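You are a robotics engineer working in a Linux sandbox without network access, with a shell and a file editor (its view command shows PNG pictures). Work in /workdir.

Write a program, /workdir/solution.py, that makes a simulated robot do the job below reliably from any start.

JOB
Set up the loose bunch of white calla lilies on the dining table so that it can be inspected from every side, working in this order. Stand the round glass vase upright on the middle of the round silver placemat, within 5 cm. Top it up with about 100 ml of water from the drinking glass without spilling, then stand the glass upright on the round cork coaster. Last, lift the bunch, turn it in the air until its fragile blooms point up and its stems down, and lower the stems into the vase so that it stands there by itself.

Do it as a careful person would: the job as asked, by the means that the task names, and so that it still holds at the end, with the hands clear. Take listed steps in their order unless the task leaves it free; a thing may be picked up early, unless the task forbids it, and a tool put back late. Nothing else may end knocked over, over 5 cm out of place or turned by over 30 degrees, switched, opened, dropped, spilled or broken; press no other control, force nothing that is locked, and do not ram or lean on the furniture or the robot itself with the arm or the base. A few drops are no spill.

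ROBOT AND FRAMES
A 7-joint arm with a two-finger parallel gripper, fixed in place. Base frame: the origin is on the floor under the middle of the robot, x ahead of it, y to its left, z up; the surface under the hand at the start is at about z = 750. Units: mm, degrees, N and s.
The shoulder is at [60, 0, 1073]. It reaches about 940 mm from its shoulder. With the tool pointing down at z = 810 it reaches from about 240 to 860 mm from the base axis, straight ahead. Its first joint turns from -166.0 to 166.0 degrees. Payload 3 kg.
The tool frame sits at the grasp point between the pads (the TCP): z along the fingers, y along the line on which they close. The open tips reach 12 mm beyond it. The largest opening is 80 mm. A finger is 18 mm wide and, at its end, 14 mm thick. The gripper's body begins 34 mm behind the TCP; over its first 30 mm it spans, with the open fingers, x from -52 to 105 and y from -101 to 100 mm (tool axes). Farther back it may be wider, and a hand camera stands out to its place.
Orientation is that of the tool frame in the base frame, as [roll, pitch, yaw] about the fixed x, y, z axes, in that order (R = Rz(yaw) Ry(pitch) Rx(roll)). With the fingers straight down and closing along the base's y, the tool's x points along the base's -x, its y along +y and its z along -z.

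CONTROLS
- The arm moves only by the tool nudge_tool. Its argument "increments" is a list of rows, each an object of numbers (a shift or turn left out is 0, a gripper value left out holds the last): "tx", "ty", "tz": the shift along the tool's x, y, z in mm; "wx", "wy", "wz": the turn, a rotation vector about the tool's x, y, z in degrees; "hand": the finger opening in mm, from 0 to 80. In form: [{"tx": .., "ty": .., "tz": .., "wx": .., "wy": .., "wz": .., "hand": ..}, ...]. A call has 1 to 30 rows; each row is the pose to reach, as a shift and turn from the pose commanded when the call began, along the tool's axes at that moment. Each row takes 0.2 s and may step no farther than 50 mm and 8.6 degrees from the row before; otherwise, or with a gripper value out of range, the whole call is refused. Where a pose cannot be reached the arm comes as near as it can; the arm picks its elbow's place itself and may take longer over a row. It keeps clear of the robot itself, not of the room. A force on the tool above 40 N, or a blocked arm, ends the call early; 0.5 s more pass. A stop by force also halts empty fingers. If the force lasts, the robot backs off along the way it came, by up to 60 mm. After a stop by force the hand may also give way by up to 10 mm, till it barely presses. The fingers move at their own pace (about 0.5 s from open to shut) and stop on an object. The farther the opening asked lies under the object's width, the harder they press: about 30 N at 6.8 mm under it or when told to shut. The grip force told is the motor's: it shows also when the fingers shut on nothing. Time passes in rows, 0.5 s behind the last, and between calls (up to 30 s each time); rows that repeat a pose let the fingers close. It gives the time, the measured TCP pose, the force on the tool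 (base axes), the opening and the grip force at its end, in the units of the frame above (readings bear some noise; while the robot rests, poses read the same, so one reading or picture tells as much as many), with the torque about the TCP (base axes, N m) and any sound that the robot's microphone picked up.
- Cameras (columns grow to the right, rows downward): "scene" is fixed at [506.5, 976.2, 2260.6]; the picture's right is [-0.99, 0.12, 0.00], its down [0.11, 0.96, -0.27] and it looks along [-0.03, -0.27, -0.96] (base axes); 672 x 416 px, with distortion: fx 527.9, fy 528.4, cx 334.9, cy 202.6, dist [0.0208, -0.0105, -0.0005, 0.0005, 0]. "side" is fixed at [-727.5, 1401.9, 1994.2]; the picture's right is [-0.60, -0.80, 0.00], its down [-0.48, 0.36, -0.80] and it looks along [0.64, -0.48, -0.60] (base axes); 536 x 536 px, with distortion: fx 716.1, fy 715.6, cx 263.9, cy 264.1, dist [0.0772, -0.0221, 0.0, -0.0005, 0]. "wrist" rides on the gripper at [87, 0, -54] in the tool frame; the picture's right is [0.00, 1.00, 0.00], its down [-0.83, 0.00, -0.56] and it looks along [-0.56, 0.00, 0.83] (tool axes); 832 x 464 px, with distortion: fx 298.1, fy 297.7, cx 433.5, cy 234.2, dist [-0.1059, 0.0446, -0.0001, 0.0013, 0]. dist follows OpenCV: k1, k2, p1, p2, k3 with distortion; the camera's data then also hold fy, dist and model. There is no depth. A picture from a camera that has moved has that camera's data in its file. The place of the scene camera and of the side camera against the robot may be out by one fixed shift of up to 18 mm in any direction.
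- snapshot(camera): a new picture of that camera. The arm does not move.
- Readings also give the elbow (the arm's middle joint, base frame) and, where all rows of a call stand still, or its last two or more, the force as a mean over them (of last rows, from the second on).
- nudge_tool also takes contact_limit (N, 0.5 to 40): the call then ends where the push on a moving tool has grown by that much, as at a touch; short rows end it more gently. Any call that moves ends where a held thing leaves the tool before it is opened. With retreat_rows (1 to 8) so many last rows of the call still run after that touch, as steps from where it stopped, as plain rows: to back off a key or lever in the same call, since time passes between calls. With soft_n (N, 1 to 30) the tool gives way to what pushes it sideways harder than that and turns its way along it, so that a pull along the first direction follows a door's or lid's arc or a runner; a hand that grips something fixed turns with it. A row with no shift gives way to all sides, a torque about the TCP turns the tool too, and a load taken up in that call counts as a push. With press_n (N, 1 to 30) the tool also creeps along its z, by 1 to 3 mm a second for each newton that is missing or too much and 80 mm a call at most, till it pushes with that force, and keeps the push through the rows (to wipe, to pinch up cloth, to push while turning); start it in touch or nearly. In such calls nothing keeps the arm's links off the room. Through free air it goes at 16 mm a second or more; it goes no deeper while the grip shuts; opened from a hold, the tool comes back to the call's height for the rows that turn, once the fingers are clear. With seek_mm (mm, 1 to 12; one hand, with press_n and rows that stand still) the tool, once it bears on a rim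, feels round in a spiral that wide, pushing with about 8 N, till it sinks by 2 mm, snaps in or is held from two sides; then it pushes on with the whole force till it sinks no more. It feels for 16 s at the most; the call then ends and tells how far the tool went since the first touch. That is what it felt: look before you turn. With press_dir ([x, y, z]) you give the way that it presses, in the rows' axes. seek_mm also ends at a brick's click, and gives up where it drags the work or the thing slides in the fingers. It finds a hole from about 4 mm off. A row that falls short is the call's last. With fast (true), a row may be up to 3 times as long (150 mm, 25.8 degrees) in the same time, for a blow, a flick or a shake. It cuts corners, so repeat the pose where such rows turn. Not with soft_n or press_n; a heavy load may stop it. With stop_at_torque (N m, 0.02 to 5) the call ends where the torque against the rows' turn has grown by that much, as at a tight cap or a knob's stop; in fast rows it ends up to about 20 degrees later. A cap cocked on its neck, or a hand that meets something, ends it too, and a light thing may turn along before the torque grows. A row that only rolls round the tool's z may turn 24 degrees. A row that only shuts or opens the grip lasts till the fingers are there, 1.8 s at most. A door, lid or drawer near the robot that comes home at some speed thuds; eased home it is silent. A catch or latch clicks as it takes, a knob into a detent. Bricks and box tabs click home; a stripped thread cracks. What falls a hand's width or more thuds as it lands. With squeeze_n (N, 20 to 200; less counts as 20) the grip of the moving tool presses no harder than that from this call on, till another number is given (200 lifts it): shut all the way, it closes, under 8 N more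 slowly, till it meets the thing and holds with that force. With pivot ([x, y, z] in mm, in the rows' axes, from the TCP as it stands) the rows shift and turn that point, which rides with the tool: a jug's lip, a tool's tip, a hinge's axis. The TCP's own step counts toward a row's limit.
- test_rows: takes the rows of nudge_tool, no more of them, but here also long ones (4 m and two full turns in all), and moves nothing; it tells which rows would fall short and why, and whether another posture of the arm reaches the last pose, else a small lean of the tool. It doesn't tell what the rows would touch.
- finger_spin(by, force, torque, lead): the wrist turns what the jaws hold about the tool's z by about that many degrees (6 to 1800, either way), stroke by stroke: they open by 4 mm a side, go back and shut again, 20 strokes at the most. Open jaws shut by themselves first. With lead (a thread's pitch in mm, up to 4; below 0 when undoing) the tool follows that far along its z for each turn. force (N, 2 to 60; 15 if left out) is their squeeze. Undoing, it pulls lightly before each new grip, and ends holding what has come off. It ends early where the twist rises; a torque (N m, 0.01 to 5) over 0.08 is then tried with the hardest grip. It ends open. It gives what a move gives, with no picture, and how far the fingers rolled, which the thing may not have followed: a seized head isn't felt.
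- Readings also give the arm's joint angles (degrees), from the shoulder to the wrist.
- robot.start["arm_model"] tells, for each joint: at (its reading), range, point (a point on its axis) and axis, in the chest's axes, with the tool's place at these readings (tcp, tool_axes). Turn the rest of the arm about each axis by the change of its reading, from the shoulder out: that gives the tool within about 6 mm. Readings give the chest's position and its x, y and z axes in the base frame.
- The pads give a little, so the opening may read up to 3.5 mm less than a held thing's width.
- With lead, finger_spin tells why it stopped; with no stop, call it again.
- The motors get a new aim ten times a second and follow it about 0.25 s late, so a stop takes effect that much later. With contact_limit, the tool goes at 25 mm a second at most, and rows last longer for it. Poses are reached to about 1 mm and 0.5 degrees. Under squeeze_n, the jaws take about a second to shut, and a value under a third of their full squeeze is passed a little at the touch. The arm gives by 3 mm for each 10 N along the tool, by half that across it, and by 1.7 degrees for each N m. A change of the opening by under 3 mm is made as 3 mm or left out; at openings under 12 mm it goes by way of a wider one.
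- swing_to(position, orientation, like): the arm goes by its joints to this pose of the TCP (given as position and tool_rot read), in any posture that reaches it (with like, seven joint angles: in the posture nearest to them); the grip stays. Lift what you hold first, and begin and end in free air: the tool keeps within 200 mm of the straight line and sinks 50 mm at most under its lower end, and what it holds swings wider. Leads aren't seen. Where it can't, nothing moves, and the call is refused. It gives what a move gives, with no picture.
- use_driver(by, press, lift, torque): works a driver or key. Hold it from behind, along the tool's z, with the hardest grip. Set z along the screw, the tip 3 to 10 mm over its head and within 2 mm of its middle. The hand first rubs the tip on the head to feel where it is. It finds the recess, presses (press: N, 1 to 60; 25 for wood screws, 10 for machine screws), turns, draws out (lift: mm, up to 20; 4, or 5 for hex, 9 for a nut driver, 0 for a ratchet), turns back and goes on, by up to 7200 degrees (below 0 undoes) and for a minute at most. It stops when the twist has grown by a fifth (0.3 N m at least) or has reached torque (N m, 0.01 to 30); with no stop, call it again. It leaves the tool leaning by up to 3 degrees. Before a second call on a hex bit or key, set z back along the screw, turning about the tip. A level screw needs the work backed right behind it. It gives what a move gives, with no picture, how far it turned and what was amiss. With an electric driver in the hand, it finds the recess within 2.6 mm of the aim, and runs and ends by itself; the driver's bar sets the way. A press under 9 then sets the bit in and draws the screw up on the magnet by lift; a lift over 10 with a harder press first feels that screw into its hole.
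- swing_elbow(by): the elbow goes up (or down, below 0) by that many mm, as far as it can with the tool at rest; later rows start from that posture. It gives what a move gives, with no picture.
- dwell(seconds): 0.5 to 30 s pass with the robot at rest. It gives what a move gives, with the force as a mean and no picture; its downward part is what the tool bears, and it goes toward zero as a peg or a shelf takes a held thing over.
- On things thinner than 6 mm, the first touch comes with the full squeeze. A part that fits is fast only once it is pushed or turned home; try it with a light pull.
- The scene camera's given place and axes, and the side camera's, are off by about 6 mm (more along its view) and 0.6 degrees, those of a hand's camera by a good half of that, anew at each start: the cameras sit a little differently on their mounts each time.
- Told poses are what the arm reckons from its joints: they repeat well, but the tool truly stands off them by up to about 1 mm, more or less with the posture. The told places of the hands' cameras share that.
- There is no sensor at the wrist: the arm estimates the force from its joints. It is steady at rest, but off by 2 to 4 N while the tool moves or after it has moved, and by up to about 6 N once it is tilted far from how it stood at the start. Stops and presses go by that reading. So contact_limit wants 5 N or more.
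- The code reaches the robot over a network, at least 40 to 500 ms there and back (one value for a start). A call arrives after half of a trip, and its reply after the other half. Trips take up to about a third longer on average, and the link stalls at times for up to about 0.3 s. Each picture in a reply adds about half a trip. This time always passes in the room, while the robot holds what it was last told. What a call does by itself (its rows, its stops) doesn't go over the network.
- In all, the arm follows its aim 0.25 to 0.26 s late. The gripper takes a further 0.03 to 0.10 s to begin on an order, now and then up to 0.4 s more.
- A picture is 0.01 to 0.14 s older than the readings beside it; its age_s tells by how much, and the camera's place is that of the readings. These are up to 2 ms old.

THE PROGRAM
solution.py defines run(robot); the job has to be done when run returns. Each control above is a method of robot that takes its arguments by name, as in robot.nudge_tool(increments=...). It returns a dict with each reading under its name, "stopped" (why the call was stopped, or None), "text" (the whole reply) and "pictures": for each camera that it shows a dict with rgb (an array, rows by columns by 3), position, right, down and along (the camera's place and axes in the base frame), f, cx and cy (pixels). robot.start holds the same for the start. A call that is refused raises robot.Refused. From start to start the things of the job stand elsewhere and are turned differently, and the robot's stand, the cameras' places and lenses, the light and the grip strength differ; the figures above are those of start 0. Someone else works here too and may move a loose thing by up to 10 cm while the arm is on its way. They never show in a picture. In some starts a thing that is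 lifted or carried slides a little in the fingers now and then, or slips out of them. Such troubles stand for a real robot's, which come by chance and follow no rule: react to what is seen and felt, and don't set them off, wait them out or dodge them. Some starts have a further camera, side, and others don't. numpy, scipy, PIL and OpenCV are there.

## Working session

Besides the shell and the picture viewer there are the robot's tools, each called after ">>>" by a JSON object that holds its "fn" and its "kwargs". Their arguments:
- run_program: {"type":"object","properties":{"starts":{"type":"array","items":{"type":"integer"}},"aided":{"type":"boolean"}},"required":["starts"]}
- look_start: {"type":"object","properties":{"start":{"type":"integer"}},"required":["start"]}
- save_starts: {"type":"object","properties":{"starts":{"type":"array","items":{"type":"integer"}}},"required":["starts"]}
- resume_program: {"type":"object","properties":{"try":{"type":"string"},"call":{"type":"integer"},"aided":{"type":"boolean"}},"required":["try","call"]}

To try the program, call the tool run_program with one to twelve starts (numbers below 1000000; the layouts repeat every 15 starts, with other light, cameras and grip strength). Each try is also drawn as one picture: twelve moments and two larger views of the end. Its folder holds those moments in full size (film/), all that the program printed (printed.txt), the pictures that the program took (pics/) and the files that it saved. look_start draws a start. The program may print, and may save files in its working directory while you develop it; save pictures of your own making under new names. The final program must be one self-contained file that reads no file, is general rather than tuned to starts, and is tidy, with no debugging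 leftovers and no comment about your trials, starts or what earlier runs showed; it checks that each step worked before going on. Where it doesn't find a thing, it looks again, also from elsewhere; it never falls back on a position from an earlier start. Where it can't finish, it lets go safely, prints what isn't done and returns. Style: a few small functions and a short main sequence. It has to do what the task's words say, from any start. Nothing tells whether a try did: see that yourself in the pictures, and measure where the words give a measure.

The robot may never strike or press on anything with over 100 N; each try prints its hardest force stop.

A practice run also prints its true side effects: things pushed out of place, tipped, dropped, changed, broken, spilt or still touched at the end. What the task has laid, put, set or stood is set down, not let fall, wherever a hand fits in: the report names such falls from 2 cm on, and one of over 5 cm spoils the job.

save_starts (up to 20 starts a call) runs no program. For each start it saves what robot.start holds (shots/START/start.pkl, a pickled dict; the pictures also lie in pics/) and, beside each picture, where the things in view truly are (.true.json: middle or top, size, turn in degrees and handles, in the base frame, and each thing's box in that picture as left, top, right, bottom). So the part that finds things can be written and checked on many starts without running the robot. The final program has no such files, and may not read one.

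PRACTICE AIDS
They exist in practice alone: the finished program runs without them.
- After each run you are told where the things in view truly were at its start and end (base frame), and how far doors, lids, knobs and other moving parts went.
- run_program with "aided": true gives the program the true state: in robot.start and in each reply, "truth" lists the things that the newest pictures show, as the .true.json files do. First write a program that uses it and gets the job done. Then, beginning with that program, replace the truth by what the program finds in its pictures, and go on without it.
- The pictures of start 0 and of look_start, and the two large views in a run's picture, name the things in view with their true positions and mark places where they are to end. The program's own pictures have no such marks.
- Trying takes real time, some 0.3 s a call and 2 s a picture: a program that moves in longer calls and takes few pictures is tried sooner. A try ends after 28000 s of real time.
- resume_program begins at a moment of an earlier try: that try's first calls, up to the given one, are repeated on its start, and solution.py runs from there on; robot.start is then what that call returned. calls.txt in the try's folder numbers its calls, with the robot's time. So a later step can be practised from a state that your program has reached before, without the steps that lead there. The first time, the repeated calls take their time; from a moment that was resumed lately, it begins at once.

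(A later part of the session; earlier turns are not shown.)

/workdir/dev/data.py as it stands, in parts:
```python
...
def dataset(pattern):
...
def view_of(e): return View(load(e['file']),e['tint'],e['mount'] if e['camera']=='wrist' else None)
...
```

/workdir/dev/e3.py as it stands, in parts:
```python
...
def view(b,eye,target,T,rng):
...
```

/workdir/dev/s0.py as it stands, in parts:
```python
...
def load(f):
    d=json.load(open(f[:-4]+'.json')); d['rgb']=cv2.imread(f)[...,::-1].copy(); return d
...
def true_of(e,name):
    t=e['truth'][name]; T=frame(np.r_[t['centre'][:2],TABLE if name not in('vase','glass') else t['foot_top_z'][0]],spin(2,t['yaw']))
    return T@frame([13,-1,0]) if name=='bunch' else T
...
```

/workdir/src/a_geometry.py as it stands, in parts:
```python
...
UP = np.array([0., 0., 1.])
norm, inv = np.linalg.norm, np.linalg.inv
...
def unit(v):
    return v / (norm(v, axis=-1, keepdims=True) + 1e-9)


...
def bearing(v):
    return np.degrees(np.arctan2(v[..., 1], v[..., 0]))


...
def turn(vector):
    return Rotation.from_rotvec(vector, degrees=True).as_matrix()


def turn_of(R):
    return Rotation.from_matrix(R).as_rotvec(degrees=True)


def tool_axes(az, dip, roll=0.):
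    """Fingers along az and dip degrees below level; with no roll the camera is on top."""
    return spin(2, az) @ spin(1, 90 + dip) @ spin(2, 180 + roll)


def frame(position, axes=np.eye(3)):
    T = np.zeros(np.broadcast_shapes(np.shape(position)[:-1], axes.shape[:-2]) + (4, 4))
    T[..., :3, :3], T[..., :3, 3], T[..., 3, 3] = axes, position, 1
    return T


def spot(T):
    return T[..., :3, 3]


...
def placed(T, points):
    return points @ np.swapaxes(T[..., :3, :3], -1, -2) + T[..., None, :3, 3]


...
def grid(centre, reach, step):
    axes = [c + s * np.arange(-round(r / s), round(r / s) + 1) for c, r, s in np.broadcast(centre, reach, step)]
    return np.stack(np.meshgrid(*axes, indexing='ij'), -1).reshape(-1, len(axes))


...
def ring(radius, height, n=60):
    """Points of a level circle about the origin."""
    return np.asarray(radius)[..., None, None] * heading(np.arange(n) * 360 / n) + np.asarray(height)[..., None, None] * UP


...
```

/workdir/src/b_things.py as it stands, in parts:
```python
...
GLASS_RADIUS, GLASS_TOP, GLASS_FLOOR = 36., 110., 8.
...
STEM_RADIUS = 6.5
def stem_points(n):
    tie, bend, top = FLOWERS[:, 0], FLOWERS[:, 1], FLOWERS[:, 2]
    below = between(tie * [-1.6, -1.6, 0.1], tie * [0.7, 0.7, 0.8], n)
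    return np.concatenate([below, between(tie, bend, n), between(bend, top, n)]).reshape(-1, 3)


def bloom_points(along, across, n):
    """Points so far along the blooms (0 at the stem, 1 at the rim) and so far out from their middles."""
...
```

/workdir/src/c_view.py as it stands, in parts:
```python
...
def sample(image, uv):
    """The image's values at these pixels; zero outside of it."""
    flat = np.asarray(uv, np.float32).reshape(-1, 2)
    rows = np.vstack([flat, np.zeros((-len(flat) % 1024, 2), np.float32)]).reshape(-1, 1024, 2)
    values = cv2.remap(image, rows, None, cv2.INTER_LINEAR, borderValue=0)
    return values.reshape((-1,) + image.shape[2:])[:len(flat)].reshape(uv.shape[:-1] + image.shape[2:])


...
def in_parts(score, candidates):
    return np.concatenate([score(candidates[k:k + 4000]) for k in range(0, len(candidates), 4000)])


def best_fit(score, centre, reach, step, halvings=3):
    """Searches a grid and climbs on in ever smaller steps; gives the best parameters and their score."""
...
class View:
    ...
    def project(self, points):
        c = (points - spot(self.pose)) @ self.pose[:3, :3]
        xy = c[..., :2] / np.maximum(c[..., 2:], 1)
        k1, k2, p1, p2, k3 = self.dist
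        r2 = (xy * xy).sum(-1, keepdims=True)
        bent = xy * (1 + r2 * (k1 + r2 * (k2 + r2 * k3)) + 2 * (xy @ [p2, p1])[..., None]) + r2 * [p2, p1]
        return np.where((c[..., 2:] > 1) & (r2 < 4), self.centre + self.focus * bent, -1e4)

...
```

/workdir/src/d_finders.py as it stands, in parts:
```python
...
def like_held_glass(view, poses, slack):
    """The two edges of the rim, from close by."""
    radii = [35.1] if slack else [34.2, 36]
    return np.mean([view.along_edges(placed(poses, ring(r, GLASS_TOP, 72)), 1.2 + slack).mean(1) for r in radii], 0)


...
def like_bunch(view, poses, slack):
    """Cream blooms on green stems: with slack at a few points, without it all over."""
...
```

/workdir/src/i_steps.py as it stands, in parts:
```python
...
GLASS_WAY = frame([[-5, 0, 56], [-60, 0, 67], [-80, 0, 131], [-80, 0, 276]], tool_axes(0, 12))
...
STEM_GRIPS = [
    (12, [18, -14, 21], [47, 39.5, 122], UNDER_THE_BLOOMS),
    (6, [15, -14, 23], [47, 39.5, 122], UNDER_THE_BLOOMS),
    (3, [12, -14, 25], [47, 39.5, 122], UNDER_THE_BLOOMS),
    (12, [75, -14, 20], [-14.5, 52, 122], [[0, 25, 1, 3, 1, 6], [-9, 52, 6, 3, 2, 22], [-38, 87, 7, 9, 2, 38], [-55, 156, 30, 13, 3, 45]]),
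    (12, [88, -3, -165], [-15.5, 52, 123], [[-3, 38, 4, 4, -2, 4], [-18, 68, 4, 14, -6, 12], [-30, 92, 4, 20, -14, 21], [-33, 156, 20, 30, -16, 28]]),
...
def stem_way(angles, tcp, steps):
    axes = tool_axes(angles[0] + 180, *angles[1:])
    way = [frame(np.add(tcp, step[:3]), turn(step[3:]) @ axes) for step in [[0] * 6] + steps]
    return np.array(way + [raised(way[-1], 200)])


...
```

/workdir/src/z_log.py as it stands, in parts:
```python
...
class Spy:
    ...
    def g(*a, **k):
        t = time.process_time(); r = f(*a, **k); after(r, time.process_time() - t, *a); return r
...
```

View /workdir/pics/tile.png

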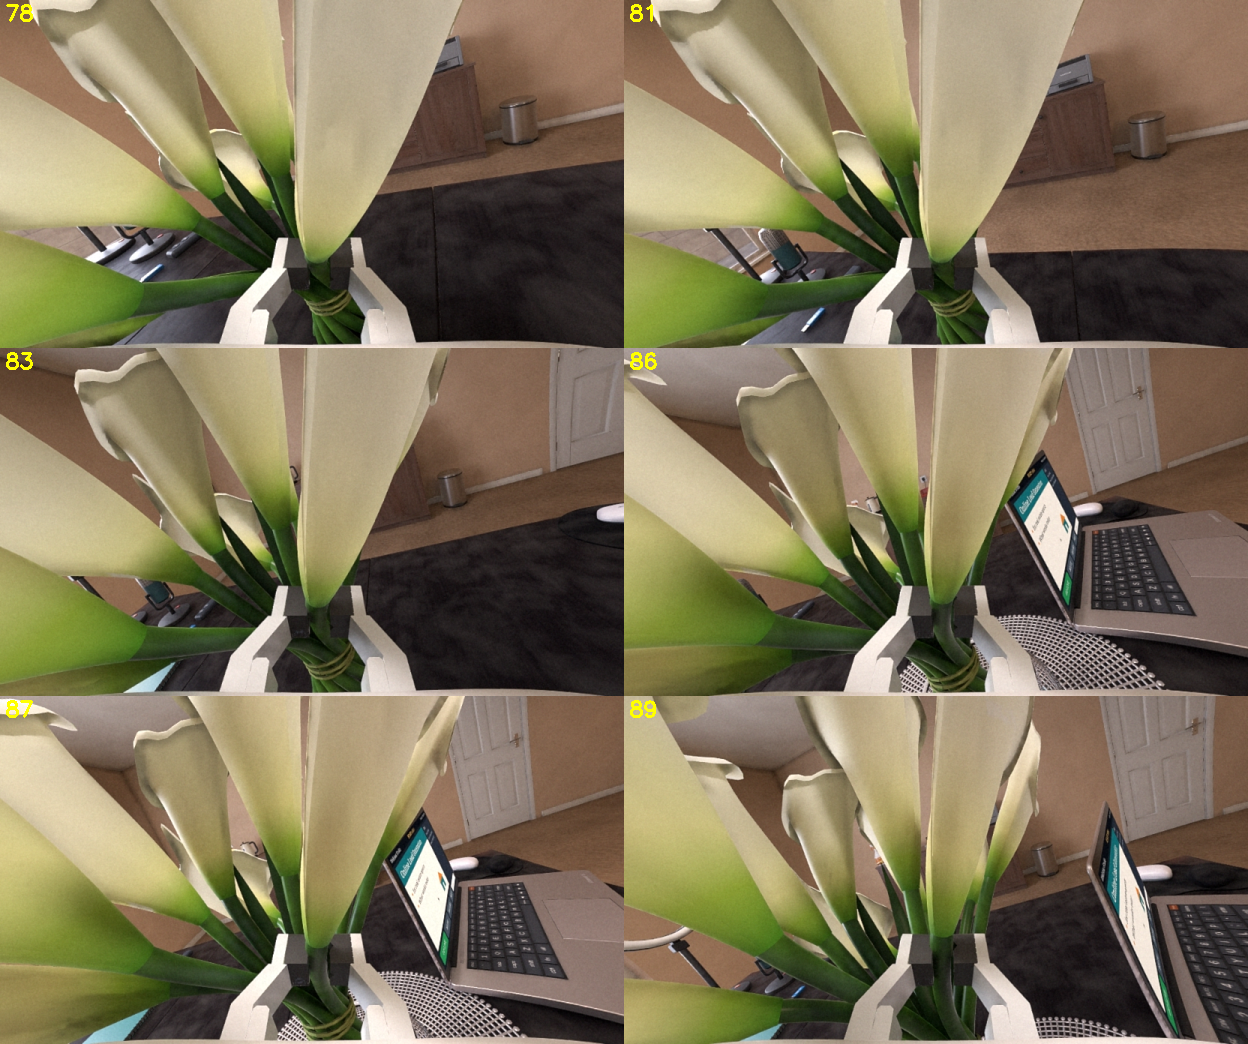

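View /workdir/runs/034_start11/film.png

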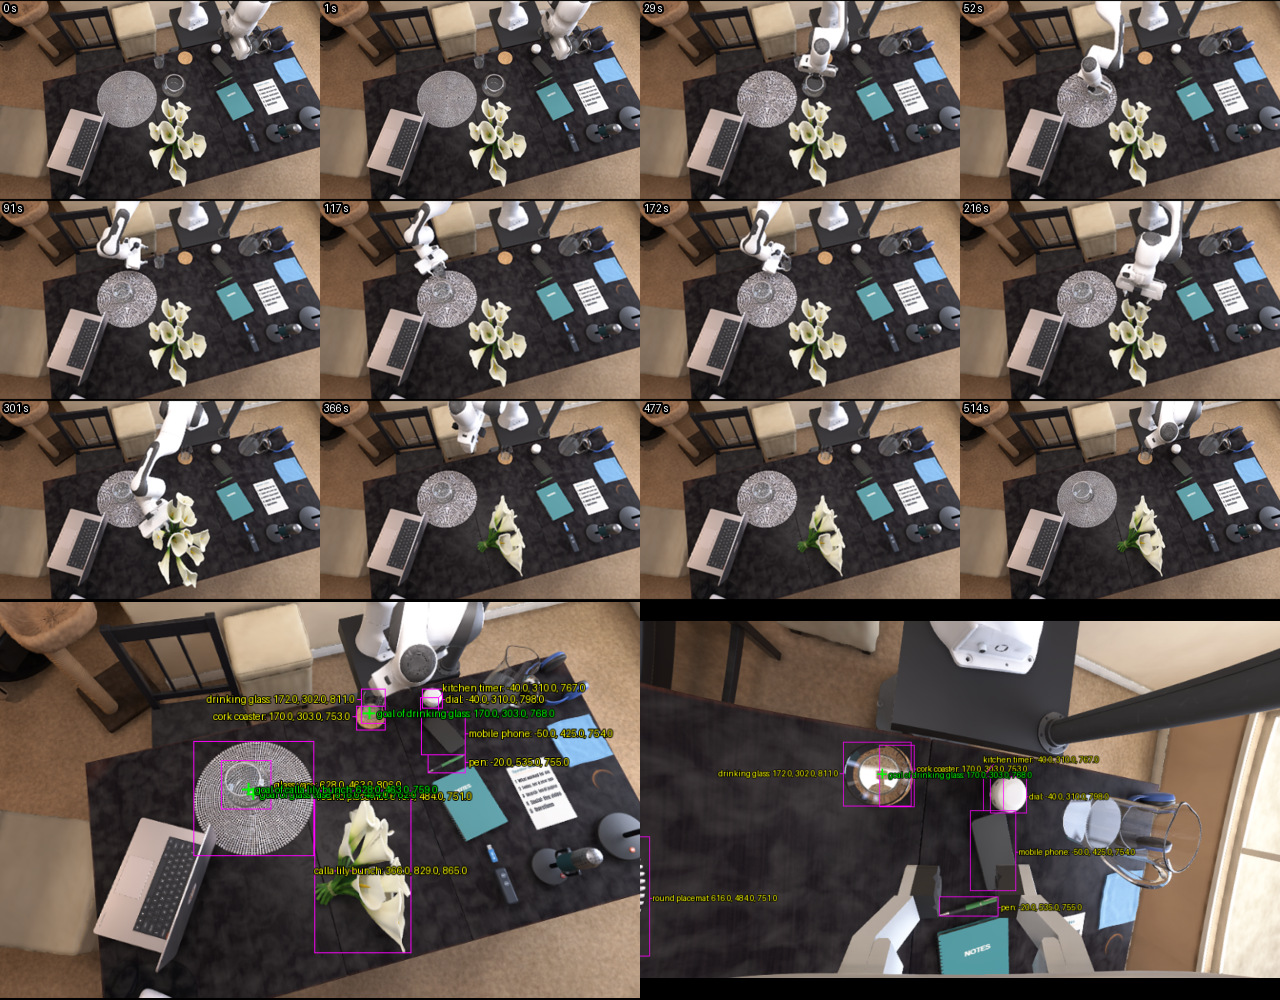

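```bash
cd /workdir; for r in 031_start0 032_start16 032_start20 032_start29; do echo $r; grep "held bunch" runs/$r/trace.txt | cut -c15-150; done; sed -n '1,3p' runs/034_start11/calls.txt | cut -c1-300; grep -n "" runs/034_start11/calls.txt | sed -n '215,250p' | cut -c1-200
```

```text
031_start0
pic 100 0.92 tcp in thing [ 32.3  27.5 113.1] dip -15.9 tilt 2.2 low 7 | true 0 -3.0 err 
pic 101 0.91 tcp in thing [ 31.   26.9 113.6] dip -16.8 tilt 0.9 low 20 | true 2 2.0 err 
pic 102 0.91 tcp in thing [ 32.4  27.6 113.6] dip -16.3 tilt 0.4 low 77 | true 2 59.0 err 
pic 103 0.91 tcp in thing [ 32.2  27.8 113. ] dip -15.9 tilt 0.1 low 137 | true 2 119.0 err 
pic 104 0.91 tcp in thing [ 31.8  27.  112.9] dip -16.3 tilt 0.6 low 137 | true 2 119.0 err 
pic 105 0.91 tcp in thing [ 31.3  27.1 113. ] dip -16.3 tilt 0.4 low 137 | true 2 118.0 err 
pic 106 0.91 tcp in thing [ 31.3  27.1 113. ] dip -16.3 tilt 0.6 low 138 | true 2 120.0 err 
pic 107 0.92 tcp in thing [ 31.   27.2 114. ] dip -16.8 tilt 0.9 low 138 | true 2 121.0 err 
pic 108 0.86 tcp in thing [ 27.6  25.5 113.8] dip -16.8 tilt 0.2 low 105 | true 8 72.0 err 
pic 109 0.87 tcp in thing [ 27.7  25.8 114.2] dip -16.8 tilt 0.9 low 63 | true 7 34.0 err 
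pic 110 0.87 tcp in thing [ 28.6  26.4 114.3] dip -16.3 tilt 0.2 low 31 | true 7 0.0 err 
032_start16
pic 83 0.91 tcp in thing [ 42.6  38.6 120.9] dip -15.4 tilt 1.6 low 0 | true 1 -4.0 err 
pic 84 0.91 tcp in thing [ 42.7  37.6 120.2] dip -15.4 tilt 1.5 low 19 | true 2 13.0 err 
pic 85 0.92 tcp in thing [ 42.5  38.5 120.4] dip -15.4 tilt 1.4 low 79 | true 2 72.0 err 
pic 86 0.91 tcp in thing [ 43.2  39.3 121.5] dip -14.9 tilt 0.8 low 137 | true 1 131.0 err 
pic 87 0.88 tcp in thing [ 40.4  38.2 120.8] dip -19.1 tilt 4.9 low 134 | true 4 115.0 err 
pic 88 0.88 tcp in thing [ 41.4  39.1 123.2] dip -19.1 tilt 1.5 low 137 | true 1 132.0 err 
pic 89 0.88 tcp in thing [ 41.8  39.8 122.5] dip -19.5 tilt 1.9 low 138 | true 0 135.0 err 
pic 90 0.88 tcp in thing [ 42.5  40.3 123.1] dip -19.1 tilt 1.3 low 138 | true 0 135.0 err 
pic 91 0.88 tcp in thing [ 42.6  41.  123.9] dip -19.1 tilt 1.5 low 103 | true 1 98.0 err 
pic 92 0.87 tcp in thing [ 43.3  41.  124.4] dip -21.3 tilt 3.6 low 64 | true 3 48.0 err 
pic 93 0.86 tcp in thing [ 42.4  39.8 122.3] dip -21.3 tilt 3.6 low 35 | true 3 17.0 err 
032_start20
pic 80 0.97 tcp in thing [ 37.   32.1 116.9] dip -15.4 tilt 1.2 low 4 | true 1 -6.0 err 
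pic 81 0.98 tcp in thing [ 36.8  32.1 116.4] dip -15.9 tilt 1.9 low 24 | true 1 12.0 err 
pic 82 0.97 tcp in thing [ 37.3  32.6 116.6] dip -15.4 tilt 1.4 low 83 | true 1 70.0 err 
pic 83 0.97 tcp in thing [ 37.9  32.7 117. ] dip -15.4 tilt 1.6 low 141 | true 1 128.0 err 
pic 84 0.97 tcp in thing [ 37.8  32.6 116.5] dip -15.4 tilt 1.3 low 142 | true 1 130.0 err 
pic 85 0.96 tcp in thing [ 37.4  32.7 117.1] dip -15.4 tilt 1.4 low 142 | true 1 130.0 err 
pic 86 0.91 tcp in thing [ 39.   35.7 121.1] dip -19.1 tilt 5.1 low 135 | true 4 114.0 err 
pic 87 0.91 tcp in thing [ 38.8  35.6 121.4] dip -19.1 tilt 1.2 low 143 | true 0 139.0 err 
pic 88 0.91 tcp in thing [ 38.1  35.  120.8] dip -19.6 tilt 2.2 low 107 | true 1 100.0 err 
pic 89 0.91 tcp in thing [ 38.1  35.1 120.7] dip -19.1 tilt 1.3 low 72 | true 0 67.0 err 
pic 90 0.92 tcp in thing [ 36.8  33.9 119.4] dip -19.6 tilt 1.6 low 37 | true 0 31.0 err 
032_start29
pic 88 0.92 tcp in thing [ 34.7  30.9 116.6] dip -17.3 tilt 3.6 low 2 | true 0 -3.0 err 
pic 89 0.91 tcp in thing [ 35.2  31.4 116.7] dip -16.8 tilt 2.7 low 23 | true 0 16.0 err 
pic 90 0.90 tcp in thing [ 34.2  31.3 117. ] dip -17.3 tilt 3.1 low 81 | true 1 74.0 err 
pic 91 0.90 tcp in thing [ 35.9  31.7 117.5] dip -16.8 tilt 2.9 low 140 | true 1 134.0 err 
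pic 92 0.89 tcp in thing [ 34.4  30.7 117.3] dip -17.3 tilt 3.5 low 140 | true 0 135.0 err 
pic 93 0.90 tcp in thing [ 35.3  31.6 117.1] dip -16.8 tilt 2.7 low 140 | true 0 134.0 err 
pic 94 0.89 tcp in thing [ 35.6  32.  118.5] dip -16.8 tilt 2.7 low 139 | true 1 134.0 err 
pic 95 0.89 tcp in thing [ 35.1  31.2 118. ] dip -17.3 tilt 3.3 low 141 | true 1 136.0 err 
pic 96 0.88 tcp in thing [ 36.2  32.  118.5] dip -16.8 tilt 2.8 low 105 | true 0 100.0 err 
pic 97 0.75 tcp in thing [ 33.9  32.7 121.3] dip -20.5 tilt 6.8 low 65 | true 4 41.0 err 
pic 98 0.76 tcp in thing [ 34.1  32.9 121.8] dip -20.5 tilt 3.4 low 34 | true 2 26.0 err 
1 0.1 s snapshot
2 0.3 s snapshot
3 0.5 s snapshot
215:215 288.5 s snapshot
216:216 291.4 s nudge_tool
217:217 291.5 s snapshot
218:218 294.8 s nudge_tool
219:219 294.9 s snapshot
220:220 298.2 s nudge_tool
221:221 298.3 s snapshot
222:222 301.4 s nudge_tool
223:223 301.4 s snapshot
224:224 304.5 s nudge_tool
225:225 304.6 s snapshot
226:226 307.1 s nudge_tool
227:227 307.2 s snapshot
228:228 310.0 s nudge_tool
229:229 310.0 s snapshot
230:230 311.4 s nudge_tool
231:231 312.8 s nudge_tool
232:232 316.0 s nudge_tool
233:233 317.6 s nudge_tool
234:234 319.5 s nudge_tool
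235:235 322.1 s nudge_tool
236:236 326.7 s nudge_tool
237:237 328.5 s swing_to
238:238 330.2 s swing_to
239:239 332.0 s swing_to
240:240 333.6 s swing_to
241:241 333.7 s snapshot
242:242 335.6 s swing_to
243:243 337.2 s swing_to
244:244 337.3 s snapshot
245:245 339.4 s swing_to
246:246 340.9 s swing_to
247:247 341.0 s snapshot
248:248 343.0 s swing_to
249:249 343.1 s snapshot
250:250 346.2 s swing_to
```

```bash
cd /workdir; for r in 034_start3 034_start4 034_start6; do echo $r; grep "held bunch" runs/$r/trace.txt | cut -c15-150; done; python3 - <<'E'
import json
d=json.load(open('/workdir/shots/11/pics/000_scene.true.json'))
for t in d['things']:
    if 'calla' in t['name'] or 'vase' in t['name']: print(t)
E
```

```text
034_start3
pic 100 0.98 tcp in thing [ 36.4  31.3 118. ] dip -15.9 tilt 2.4 low 2
pic 101 0.98 tcp in thing [ 37.4  32.4 119. ] dip -15.9 tilt 1.7 low 22
pic 102 0.85 tcp in thing [ 36.2  33.4 122.4] dip -19.6 tilt 5.4 low 75
pic 103 0.85 tcp in thing [ 36.4  33.7 122.3] dip -19.1 tilt 1.7 low 139
pic 104 0.85 tcp in thing [ 34.5  31.6 120.5] dip -19.6 tilt 1.9 low 142
pic 105 0.78 tcp in thing [ 35.2  33.5 123.4] dip -21.4 tilt 3.6 low 136
pic 106 0.79 tcp in thing [ 32.6  31.1 121.3] dip -21.4 tilt 3.6 low 145
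pic 107 0.80 tcp in thing [ 32.5  31.4 123.2] dip -22.8 tilt 5.3 low 141
pic 108 0.81 tcp in thing [ 33.8  32.3 123. ] dip -23.3 tilt 5.6 low 104
pic 109 0.81 tcp in thing [ 39.6  36.2 125.4] dip -21.4 tilt 3.8 low 67
pic 110 0.81 tcp in thing [ 34.5  32.3 124. ] dip -22.4 tilt 4.7 low 37
034_start4
pic 86 0.94 tcp in thing [ 36.9  33.7 115.9] dip -16.3 tilt 2.7 low 3
pic 87 0.93 tcp in thing [ 38.   34.9 118.4] dip -15.8 tilt 1.7 low 23
pic 88 0.94 tcp in thing [ 36.5  33.3 116.1] dip -16.3 tilt 2.8 low 85
pic 89 0.94 tcp in thing [ 37.   33.2 116.1] dip -16.3 tilt 2.4 low 142
pic 90 0.93 tcp in thing [ 37.6  33.9 116.7] dip -16.3 tilt 2.2 low 141
pic 91 0.93 tcp in thing [ 36.2  32.  116.3] dip -16.8 tilt 3.0 low 142
pic 92 0.93 tcp in thing [ 36.8  32.4 116.6] dip -16.8 tilt 2.6 low 141
pic 93 0.94 tcp in thing [ 36.8  32.  116.1] dip -16.3 tilt 2.3 low 143
pic 94 0.93 tcp in thing [ 36.7  32.7 116.4] dip -16.3 tilt 2.4 low 107
pic 95 0.93 tcp in thing [ 36.2  32.6 116.6] dip -16.8 tilt 2.9 low 71
pic 96 0.93 tcp in thing [ 37.3  32.5 116.4] dip -16.3 tilt 2.2 low 35
034_start6
pic 86 0.88 tcp in thing [ 37.1  33.7 119.6] dip -16.3 tilt 2.1 low 0
pic 87 0.87 tcp in thing [ 36.2  32.8 119.1] dip -16.3 tilt 2.6 low 22
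pic 88 0.87 tcp in thing [ 37.6  34.3 119.8] dip -16.3 tilt 2.1 low 78
pic 89 0.86 tcp in thing [ 35.2  32.2 119.1] dip -16.8 tilt 2.9 low 138
pic 90 0.87 tcp in thing [ 36.6  33.4 119.3] dip -16.3 tilt 1.9 low 138
pic 91 0.87 tcp in thing [ 36.7  33.5 119.9] dip -16.8 tilt 2.2 low 138
pic 92 0.88 tcp in thing [ 33.   29.5 117.1] dip -17.7 tilt 3.5 low 141
pic 93 0.86 tcp in thing [ 36.1  32.6 118.8] dip -16.3 tilt 0.9 low 138
pic 94 0.88 tcp in thing [ 33.6  30.1 117.3] dip -17.3 tilt 3.2 low 105
pic 95 0.88 tcp in thing [ 34.   30.5 117.1] dip -17.7 tilt 2.9 low 67
pic 96 0.88 tcp in thing [ 33.7  30.5 117.5] dip -16.8 tilt 2.0 low 32
{'name': 'glass vase', 'centre': [310.0, 500.0, 805.0], 'size': [151.0, 151.0, 109.0], 'yaw': -90.0, 'tilt': 0, 'foot_top_z': [750.0, 859.0], 'box': [340, 153, 391, 203]}
{'name': 'calla lily bunch', 'centre': [399.0, 842.0, 903.0], 'size': [415.0, 293.0, 311.0], 'yaw': -90.0, 'tilt': 0, 'foot_top_z': [747.0, 1058.0], 'box': [313, 204, 434, 391]}
{'name': 'glass vase', 'top': [310.0, 500.0, 757.0], 'size': [72.0, 72.0], 'yaw': -90.0}
```

```bash
cd /workdir; cp -r src src_ctx6; export OMP_NUM_THREADS=1 OPENBLAS_NUM_THREADS=1; cat > dev/m1.py <<'E'
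exec(open('/workdir/dev/data.py').read())
def glass_grips(rims):
    return frame(UP * GLASS_TOP, tool_axes(0, rims[:, 3])) @ frame(-rims[:, :3])
def rim_of(grip): return np.r_[placed(inv(grip), UP[None]*GLASS_TOP)[0], -np.degrees(np.arcsin(grip[2,2]))]
def fit(view, tool, grip, wide):
    def score(rims, slack=0):
        grips = glass_grips(rims)
        possible = (np.abs(spot(grips) - [-3, 0, 78]) < [12, 3.5, 26]).all(1)
        s = np.full(len(rims), -1.)
        if possible.any(): s[possible] = like_held_glass(view, tool @ inv(grips[possible]), slack)
        return s
    starts=[rim_of(grip)]
    if wide:
        rims = grid([28, starts[0][1], 0, 12], [32, 0, 44, 28], [1, 1, 1, 4])
        sc = in_parts(lambda part: score(part, 2.3), rims); starts=[]
        for _ in range(4):
            starts.append(rims[sc.argmax()]); sc[norm(rims[:, :3]-starts[-1][:3],axis=1)<4]=-1
    rim, s = max((best_fit(score, r, [1.4, 0.75, 1.4, 3], [0.7, 0.75, 0.7, 1.5],2) for r in starts), key=lambda f:f[1])
    return glass_grips(rim[None])[0], s
def desc(g): return '%5.1f %4.1f %5.1f %5.1f'%(*spot(g),-np.degrees(np.arcsin(g[2,2])))
if __name__=='__main__':
  for run in sorted(set(e['run'] for e in dataset(sys.argv[1]))):
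    L=dataset(run); grip=GLASS_WAY[0]; rows=[]; last=-9
    for k,e in enumerate(L):
        if e['tag']=='glass' and e['camera']=='wrist' and 61<e['gap']<73:
            if k!=last+1: grip=GLASS_WAY[0]
            last=k; v=view_of(e); t=time.time(); a,sa=fit(v,e['tool'],grip,0); t1=time.time(); b,sb=fit(v,e['tool'],grip,1); t2=time.time()
            d=max(norm(spot(a)-spot(b)),norm(turn_of(a[:3,:3]@b[:3,:3].T)))
            new=b if sb>sa+.05 else a
            ch=max(norm(spot(new)-spot(grip)),norm(turn_of(new[:3,:3]@grip[:3,:3].T)))
            if d>3 or ch>2.5: print(run,k+1,'local',desc(a),'%.2f'%sa,'| wide',desc(b),'%.2f'%sb,'CHANGE %.0f'%ch if ch>2.5 else '')
            grip=new; rows.append((sa,sb,t1-t,t2-t1))
    if rows: r=np.array(rows); print(run,len(r),'local min/median %.2f %.2f'%(r[:,0].min(),np.median(r[:,0])),'time %.2f %.2f'%tuple(r[:,2:].mean(0)),'end',desc(grip))
E
(python3 dev/m1.py '034_*' > /tmp/a.txt &  python3 dev/m1.py '031_* 032_*' > /tmp/b.txt; wait); cat /tmp/a.txt /tmp/b.txt
```

```text
034_start11 47 local  -5.1 -1.3  54.4  14.6 0.35 | wide  -6.5 -1.5  55.0  18.2 0.46 CHANGE 6
034_start11 49 local  -9.8 -1.7  54.1  18.6 0.50 | wide  -9.8 -1.7  54.3  18.6 0.50 CHANGE 4
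034_start11 66 local -11.0 -0.4  55.6  20.5 0.53 | wide -10.0 -0.4  54.8  17.9 0.53 CHANGE 3
034_start11 67 local  -9.6  0.0  55.0  17.9 0.51 | wide  -9.4 -0.2  54.8  18.0 0.52 CHANGE 3
034_start11 37 local min/median 0.35 0.50 time 0.04 0.25 end  -9.6  0.0  55.0  17.9
034_start3 38 local min/median 0.52 0.61 time 0.04 0.24 end  -6.0  0.4  56.4  12.4
034_start4 48 local  -4.9  0.0  57.1  11.6 0.43 | wide  -8.9  0.4  57.2  16.4 0.41 
034_start4 43 local min/median 0.43 0.57 time 0.04 0.25 end  -4.8  0.6  57.0  12.0
034_start6 39 local min/median 0.49 0.57 time 0.04 0.24 end  -5.3  1.3  58.0  12.4
034_start9 42 local  -3.3  0.4  56.4  10.5 0.42 | wide  -6.7  0.4  58.5  13.5 0.40 
034_start9 43 local  -5.5  1.5  57.1  12.4 0.52 | wide  -5.1  1.5  57.0  11.8 0.52 CHANGE 3
034_start9 22 local min/median 0.42 0.51 time 0.04 0.24 end  -5.7  1.1  57.7  12.4
031_start0 43 local min/median 0.37 0.51 time 0.05 0.25 end  -4.6  0.9  59.1  13.9
032_start16 69 local  -5.4 -0.0  54.9  11.2 0.55 | wide  -5.5 -0.0  54.9  11.4 0.56 CHANGE 3
032_start16 39 local min/median 0.49 0.57 time 0.04 0.24 end  -5.4 -0.0  54.9  11.2
032_start20 38 local min/median 0.41 0.47 time 0.04 0.25 end  -4.8  0.2  56.9  12.8
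032_start29 35 local  -6.5  1.9  58.1  11.6 0.21 | wide  -9.0  0.4  84.5  11.4 0.77 CHANGE 28
032_start29 36 local  -9.8  0.6  85.2   7.6 0.67 | wide  -9.9  0.6  85.5   7.7 0.67 CHANGE 4
032_start29 59 local  -9.8  0.2  81.8   5.4 0.64 | wide -10.0  0.2  81.9   5.6 0.64 CHANGE 4
032_start29 41 local min/median 0.21 0.65 time 0.04 0.25 end -10.1  0.4  81.0   5.7
```

```bash
cd /workdir; export OMP_NUM_THREADS=1 OPENBLAS_NUM_THREADS=1; cat > dev/m2.py <<'E'
exec(open('/workdir/dev/data.py').read())
from scipy.optimize import least_squares
BOX=np.array([[x,y,z] for x in (-207.5,207.5) for y in (-146.5,146.5) for z in (-155.5,155.5)]); MID=np.array([-13,1,152.5])
def true_grips(run):
    """in-hand pictures of the bunch with the true pose of the tool in the bunch frame"""
    L=dataset(run); out=[]; g0=None; p=np.zeros(6)
    for k,e in enumerate(L):
        if e['tag']=='bunch' and e['camera']=='wrist' and 7<e['gap']<11.5 and 'bunch' in e['truth']:
            if not out or out[-1][0]!=k-1:
                B=true_of(L[k-1],'bunch'); g0=inv(B)@e['tool']; p=np.zeros(6)
            t=e['truth']['bunch']
            def pose(p): return e['tool']@frame(p[:3],turn(p[3:]))@inv(g0)
            def res(p):
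                P=pose(p); c=placed(P,MID[None])[0]; z=placed(P,BOX+MID)[:,2]
                return np.r_[(c-t['centre'])/.4,(z.min()-t['foot_top_z'][0])/.6,(z.max()-t['foot_top_z'][1])/.6,((bearing(P[:3,0])-t['yaw']+180)%360-180)/.4,(np.degrees(np.arccos(min(P[2,2],1)))-t['tilt'])/.4,p/[8,1,5,3,40,3]]
            r=min((least_squares(res,p+[0,0,0,0,d,0]) for d in (-2,0,2,-10,10)),key=lambda r:r.cost); p=r.x
            out.append((k,e,inv(pose(p))@e['tool'],g0,p,r.cost))
    return out
if __name__=='__main__':
  for run in sorted(set(e['run'] for e in dataset(sys.argv[1]))):
    print(run); last=None
    for k,e,g,g0,p,c in true_grips(run):
        if last is None or np.abs(p-last).max()>1.5: print('  ',k+1,spot(g).round(1),'shift',p[:3].round(1),'turn',p[3:].round(1),'cost %.1f'%c,'gap',e['gap']); last=p
E
python3 dev/m2.py '031_* 032_*'
```

```text
031_start0
   100 [ 47.7  40.5 121.7] shift [-0.3 -1.5 -0.2] turn [ 2.9 -1.1  0.8] cost 2.4 gap 9.4
   101 [ 46.2  39.7 120.8] shift [ 0.9 -1.6 -1.5] turn [ 2.5 -1.5 -1. ] cost 2.3 gap 9.4
   108 [ 47.1  39.4 119.8] shift [ 1.8 -1.5 -0.8] turn [ 5.4  2.2 -3.2] cost 4.0 gap 9.4
   109 [ 47.2  40.1 121.2] shift [ 0.3 -1.5 -0.7] turn [ 5.2  2.6 -2.1] cost 3.1 gap 9.4
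   110 [ 46.9  38.6 119.8] shift [ 2.2 -0.8 -1.1] turn [ 5.3  1.9 -2.7] cost 2.9 gap 9.4
032_start16
   83 [ 49.2  41.2 122.4] shift [-0.3 -1.1 -0.5] turn [ 2.7 -0.9  1.4] cost 1.7 gap 9.1
   84 [ 48.6  39.4 119.1] shift [ 3.4 -1.1 -0.7] turn [ 2.8 -1.6 -1.6] cost 1.7 gap 9.1
   86 [ 48.2  40.8 122.4] shift [-0.  -1.  -1.6] turn [ 2.9 -0.5  0. ] cost 1.2 gap 9.1
   87 [ 49.9  40.4 122.7] shift [-0.4 -0.  -0.1] turn [ 4.9 -4.7 -2. ] cost 2.0 gap 9.1
   88 [ 49.5  40.5 123. ] shift [-0.6 -0.2 -0.6] turn [ 4.  -5.8 -0.4] cost 1.0 gap 9.1
   92 [ 49.2  41.4 124. ] shift [-1.8 -0.7 -1.2] turn [ 3.8 -8.2 -0.9] cost 1.2 gap 9.1
032_start20
   80 [ 47.   39.8 122.7] shift [-1.1 -1.4 -0.5] turn [2.4 0.1 0.3] cost 1.7 gap 9.1
   86 [ 47.4  39.4 122.8] shift [-1.2 -0.9 -0.3] turn [ 4.7 -4.5 -1.9] cost 1.9 gap 9.1
   87 [ 46.7  40.5 122.6] shift [-1.3 -2.1 -0.8] turn [ 3.8 -5.2  0.8] cost 4.3 gap 9.1
032_start27
032_start29
   88 [ 45.9  39.9 121.4] shift [-0.6 -2.5 -0.7] turn [ 3.1 -1.1  0.8] cost 5.0 gap 9.1
   97 [ 46.8  39.7 121.9] shift [-1.2 -1.8 -0.3] turn [ 6.  -6.4 -0.6] cost 5.0 gap 9.1
```

```bash
cd /workdir; export OMP_NUM_THREADS=1 OPENBLAS_NUM_THREADS=1; cat > dev/m3.py <<'E'
exec(open('/workdir/dev/m2.py').read().split("if __name__")[0])
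def colour_fit(view,tool,grip,dof):
    def poses(c):
        c=np.pad(c,[(0,0),(0,4-c.shape[1])]); return tool@frame(c[:,3:]*[1,0,0],turn(c[:,[1,0,2]]))@inv(grip)
    c,s=best_fit(lambda c: like_bunch(view,poses(c),0),[0]*dof,[12,0,0,0][:dof],[3,3,3,3][:dof],2)
    return inv(poses(c[None])[0])@tool,s
def foot_err(g,gt,tool): return spot(tool@inv(g))-spot(tool@inv(gt))
if __name__=='__main__':
  for run in sorted(set(e['run'] for e in dataset(sys.argv[1]))):
    T=true_grips(run)
    for dof in (1,3,4) if T else ():
        g=T[0][3]; E=[]; t=time.time()
        for k,e,gt,g0,p,c in T:
            g,s=colour_fit(view_of(e),e['tool'],g,dof); E.append(foot_err(g,gt,e['tool']))
        E=np.array(E); print(run,dof,'mean',E.mean(0).round(),'xy',norm(E[:,:2],axis=1).round().astype(int),'%.1fs'%((time.time()-t)/len(T)))
E
python3 dev/m3.py '031_* 032_*'
```

```text
031_start0 1 mean [-0.  9.  3.] xy [ 9 12 10 11  7  9  7 14  8  7  9] 0.1s
031_start0 3 mean [-1.  6.  1.] xy [ 8  7  6  6  3  5  7  8  8  5 10] 0.1s
031_start0 4 mean [-2.  6. -0.] xy [ 7  7  6  7  6  7  5 10  8  7 10] 0.2s
032_start16 1 mean [1. 7. 3.] xy [ 7  7  6  4  5 10 10  7 10  9 10] 0.1s
032_start16 3 mean [-3. -2.  0.] xy [2 6 7 2 8 5 3 3 1 4 7] 0.1s
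032_start16 4 mean [-3. -1. -0.] xy [2 6 7 2 8 4 1 1 3 5 4] 0.2s
032_start20 1 mean [ 5. -0.  2.] xy [ 4  3  3  2  2  3  6 12  8 11 10] 0.1s
032_start20 3 mean [ 5. -4.  1.] xy [8 6 6 4 6 7 3 8 8 8 8] 0.1s
032_start20 4 mean [ 4. -3. -1.] xy [7 5 6 4 5 5 2 7 5 6 6] 0.2s
032_start29 1 mean [1. 8. 2.] xy [ 8  6  7  6  7  6  7  9  9 13 13] 0.1s
032_start29 3 mean [4. 5. 0.] xy [ 9  8 10  7  8  8  7  3  5  4  4] 0.1s
032_start29 4 mean [5. 4. 1.] xy [11 10 10  6  8  5  4  3  5  3  4] 0.2s
```

```bash
cd /workdir; export OMP_NUM_THREADS=1 OPENBLAS_NUM_THREADS=1; cat > dev/m4.py <<'E'
exec(open('/workdir/dev/m3.py').read().rsplit("if __name__",1)[0])
SURFACE=np.vstack([bloom_points(np.linspace(0,1,50),[1.05],20),(stem_points(40)[:,None]+ring(STEM_RADIUS,0,8)).reshape(-1,3)])
def landmarks(view,pose):
    points=placed(pose,SURFACE); uv,far=view.project(points),norm(points-spot(view.pose),axis=1)
    edges=sample(view.edges(1),uv)*(uv[:,1:]<view.centre[1]+70)
    marks=[]
    cells=np.unique(uv//20,axis=0,return_inverse=True)[1].ravel()
    front=far<ndimage.minimum(far,cells,np.arange(cells.max()+1))[cells]+8
    best=np.ravel(ndimage.maximum_position(norm(edges,axis=1)*front,cells,np.arange(cells.max()+1)))
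    best=best[(norm(edges[best],axis=1)>0.5)&front[best]]
    return SURFACE[best],unit(edges[best])
def track_fit(view,tool,grip,marks):
    def poses(c):
        c=np.pad(c,[(0,0),(0,4-c.shape[1])]); return tool@frame(c[:,3:]*[1,0,0],turn(c[:,:3]))@inv(grip)
    def score(c,blur): return (sample(view.edges(blur),view.project(placed(poses(c),marks[0])))*marks[1]).sum(-1).mean(1)
    r,_=best_fit(lambda c:score(c,3),[0,0,0],[6,24,6],[1.2,1,1.5],0)
    c,s=best_fit(lambda c:score(c,1.2),np.r_[r,0],0,[.6,.6,.6,1],1)
    return inv(poses(c[None])[0])@tool,s
if __name__=='__main__':
  for run in sorted(set(e['run'] for e in dataset(sys.argv[1]))):
    T=true_grips(run)
    if T:
        g=T[0][2]; E=[]; S=[]; t=time.time(); marks=landmarks(view_of(T[0][1]),T[0][1]['tool']@inv(g)); g1=g
        for k,e,gt,g0,p,c in T:
            g,s=track_fit(view_of(e),e['tool'],g,marks); E.append(foot_err(g,gt,e['tool'])); S.append(s)
            if len(sys.argv)>2: print('   ',k+1,'%.2f'%s,turn_of((inv(g)@g1)[:3,:3]).round(1),spot(inv(g)@g1).round(1),'true',turn_of((inv(gt)@g1)[:3,:3]).round(1))
        E=np.array(E); print(run,len(marks[0]),'mean',E.mean(0).round(),'xy',norm(E[:,:2],axis=1).round().astype(int),'score %.2f'%min(S),'%.1fs'%((time.time()-t)/len(T)))
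E
python3 dev/m4.py '031_* 032_*'; python3 dev/m4.py '032_start16' v
```

```text
031_start0 148 mean [-5.  1. -0.] xy [0 6 6 4 5 4 5 4 9 6 9] score 0.35 0.2s
032_start16 193 mean [-5. -1.  0.] xy [0 9 9 3 9 6 0 1 3 7 6] score 0.44 0.2s
032_start20 162 mean [1. 1. 0.] xy [0 2 1 3 2 1 6 4 3 4 4] score 0.36 0.2s
032_start29 214 mean [-1. -0. -0.] xy [0 1 1 4 1 1 2 3 2 1 1] score 0.42 0.2s
    83 0.77 [-0.  0. -0.] [ 0. -0. -0.] true [-0.  0. -0.]
    84 0.70 [-0.  -0.   0.3] [ 1. -0. -0.] true [ 0.1 -0.6 -3.1]
    85 0.70 [-0.  0. -0.] [ 0.5 -0.   0. ] true [ 0.1 -0.7 -3.5]
    86 0.69 [-0.   0.3 -0. ] [ 0.5 -0.  -0. ] true [ 0.2  0.5 -1.4]
    87 0.63 [ 0.9 -4.4 -0.3] [-0.5 -0.   0. ] true [ 2.3 -3.7 -3.5]
    88 0.55 [ 0.9 -4.3  0. ] [-2.5 -0.   0. ] true [ 1.4 -4.9 -1.9]
    89 0.51 [ 0.9 -4.3 -0.3] [-1.  0.  0.] true [ 1.3 -4.5 -0.4]
    90 0.49 [ 0.9 -4.3 -0.6] [-1.  0.  0.] true [ 1.2 -4.6 -1.1]
    91 0.50 [ 0.9 -4.6 -0.3] [-1.  0.  0.] true [ 1.3 -5.6 -1. ]
    92 0.44 [ 0.9 -8.   0. ] [-2. -0. -0.] true [ 1.2 -7.2 -2.5]
    93 0.45 [ 0.9 -8.  -0.3] [-1.5  0.  -0. ] true [ 1.2 -7.3 -2.6]
032_start16 193 mean [-5. -1.  0.] xy [0 9 9 3 9 6 0 1 3 7 6] score 0.44 0.2s
```

```bash
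cd /workdir; export OMP_NUM_THREADS=1 OPENBLAS_NUM_THREADS=1; cat > dev/m5.py <<'E'
exec(open('/workdir/dev/m4.py').read().rsplit("if __name__",1)[0])
G0=stem_way(*STEM_GRIPS[0][1:])[0]
for run in sys.argv[1].split():
    L=dataset(run); g=g2=gc=G0; marks=None; print(run)
    for k,e in enumerate(L):
        if e['tag']=='bunch' and e['camera']=='wrist' and 7<e['gap']<11.5:
            v=view_of(e)
            if marks is None: marks=marks2=landmarks(v,e['tool']@inv(g))
            g,s=track_fit(v,e['tool'],g,marks); n,s2=track_fit(v,e['tool'],g2,marks2); gc,sc=colour_fit(v,e['tool'],gc,3)
            if norm(turn_of((inv(n)@g2)[:3,:3]))>1.5: g2=n; marks2=landmarks(v,e['tool']@inv(g2))
            f=lambda g:'%5.1f %5.1f %5.1f'%tuple(turn_of((inv(g)@G0)[:3,:3]))
            print('  ',k+1,'fixed %.2f'%s,f(g),'%.0f'%(inv(g)@G0)[0,3],'| chained %.2f'%s2,f(n),'%.0f'%norm(spot(n)-spot(G0)),'| colour %.2f'%sc,f(gc))
E
python3 dev/m5.py '034_start11 034_start3'
```

```text
034_start11
   78 fixed 0.75  -0.0  -0.0   0.0 0 | chained 0.75  -0.0  -0.0   0.0 0 | colour 0.93   3.7   0.8  -1.5
   79 fixed 0.62   0.3  -0.0  -0.3 0 | chained 0.62   0.3  -0.0  -0.3 1 | colour 0.93   3.8   0.0  -1.5
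   80 fixed 0.58   0.3  -0.6  -0.9 1 | chained 0.63   0.3   0.0   0.0 0 | colour 0.93   4.5  -0.7  -1.5
   81 fixed 0.60   0.6  -0.3  -0.3 -0 | chained 0.61   0.6  -0.1  -0.3 0 | colour 0.93   4.5  -0.7  -1.5
   82 fixed 0.54   1.2  -0.7  -0.6 1 | chained 0.54   1.2  -0.6  -0.6 1 | colour 0.92   4.5  -0.0  -2.2
   83 fixed 0.42   1.8  -6.2  -0.5 -1 | chained 0.37   1.8  -7.5  -1.5 2 | colour 0.93   5.4  -7.5  -1.2
   84 fixed 0.39   1.5  -5.2  -0.5 -2 | chained 0.58   2.1  -7.5  -1.8 2 | colour 0.92   5.4  -6.7  -1.2
   85 fixed 0.36   1.2 -11.5  -0.7 -4 | chained 0.47   2.2 -12.4  -0.8 1 | colour 0.94   5.4 -12.0  -1.0
   86 fixed 0.36  -0.2 -10.1   0.3 -6 | chained 0.68   1.4 -12.7  -0.1 1 | colour 0.94   4.8 -12.7  -0.1
   87 fixed 0.34  -4.6  -8.3   1.3 -3 | chained 0.58  -2.5 -14.0   0.6 1 | colour 0.96   0.3 -11.2   0.3
   88 fixed 0.33  -4.0  -9.5   1.2 -1 | chained 0.64  -2.5 -13.7   0.6 1 | colour 0.96   0.3 -12.7   0.3
   89 fixed 0.32   0.9 -30.5  -0.6 0 | chained 0.41   1.8 -31.7  -1.5 1 | colour 0.93   4.7 -32.2  -0.1
   90 fixed 0.29   1.1 -30.0  -1.0 -2 | chained 0.68   1.7 -32.3  -1.8 2 | colour 0.92   4.7 -32.2  -0.1
   91 fixed 0.28  -3.6 -26.4   0.3 -3 | chained 0.67   1.8 -32.3  -1.5 2 | colour 0.93   4.7 -32.9  -0.1
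   92 fixed 0.28  -3.7 -29.2   0.2 1 | chained 0.68   1.8 -32.0  -1.5 1 | colour 0.93   4.7 -32.2  -0.1
   93 fixed 0.28  -4.2 -28.7   0.3 -1 | chained 0.68   1.5 -32.1  -1.4 1 | colour 0.93   4.7 -32.9  -0.1
   94 fixed 0.27   0.6 -31.4  -0.4 0 | chained 0.66   1.6 -32.4  -1.2 1 | colour 0.92   4.7 -32.9  -0.1
   95 fixed 0.27   0.9 -35.2  -0.4 2 | chained 0.64   1.5 -32.8  -1.4 1 | colour 0.92   4.8 -33.7  -0.1
   96 fixed 0.26   0.3 -33.0  -0.3 2 | chained 0.64   1.2 -32.8  -1.4 1 | colour 0.93   4.8 -33.7  -0.1
   97 fixed 0.25   0.9 -34.0  -0.4 0 | chained 0.63   1.2 -33.1  -1.3 1 | colour 0.91   4.0 -32.9   0.1
   98 fixed 0.27  -0.7 -27.6  -0.3 -3 | chained 0.70   0.3 -34.4  -1.4 1 | colour 0.92   3.1 -34.5  -0.3
034_start3
   100 fixed 0.79  -0.0  -0.0   0.0 0 | chained 0.79  -0.0  -0.0   0.0 0 | colour 0.96   3.0   1.5  -0.0
   101 fixed 0.74  -0.0  -0.0   0.0 -0 | chained 0.74  -0.0   0.0   0.0 0 | colour 0.96   3.0   1.5  -0.0
   102 fixed 0.57   1.2  -3.7   0.0 -2 | chained 0.57   1.2  -3.7   0.0 2 | colour 0.96   4.5  -3.7   0.2
   103 fixed 0.65   1.5  -3.9  -0.3 -1 | chained 0.70   1.5  -4.0  -0.3 2 | colour 0.95   4.5  -4.5  -0.6
   104 fixed 0.58   0.9  -3.9  -0.9 -1 | chained 0.62   1.2  -4.0   0.0 2 | colour 0.96   4.5  -3.0   0.1
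   105 fixed 0.48   2.1  -8.3  -0.3 -3 | chained 0.52   1.5  -7.2   0.0 3 | colour 0.96   5.2  -9.0  -0.4
   106 fixed 0.46   2.1  -7.6  -0.3 -2 | chained 0.59   1.5  -7.2  -0.3 3 | colour 0.96   5.2  -8.3  -0.4
   107 fixed 0.45   2.1 -12.9  -0.2 -3 | chained 0.51   1.5 -11.6   0.1 4 | colour 0.97   5.2 -12.8  -0.2
   108 fixed 0.45   2.1 -12.9  -0.2 -3 | chained 0.73   1.5 -11.6   0.1 4 | colour 0.97   5.2 -12.8  -0.2
   109 fixed 0.44   1.6 -12.5   0.1 -3 | chained 0.70   1.2 -11.6   0.1 4 | colour 0.98   5.3 -12.0   0.5
   110 fixed 0.43   1.9 -12.5   0.1 -3 | chained 0.69   1.2 -11.6   0.4 4 | colour 0.98   5.3 -12.7   0.5
```

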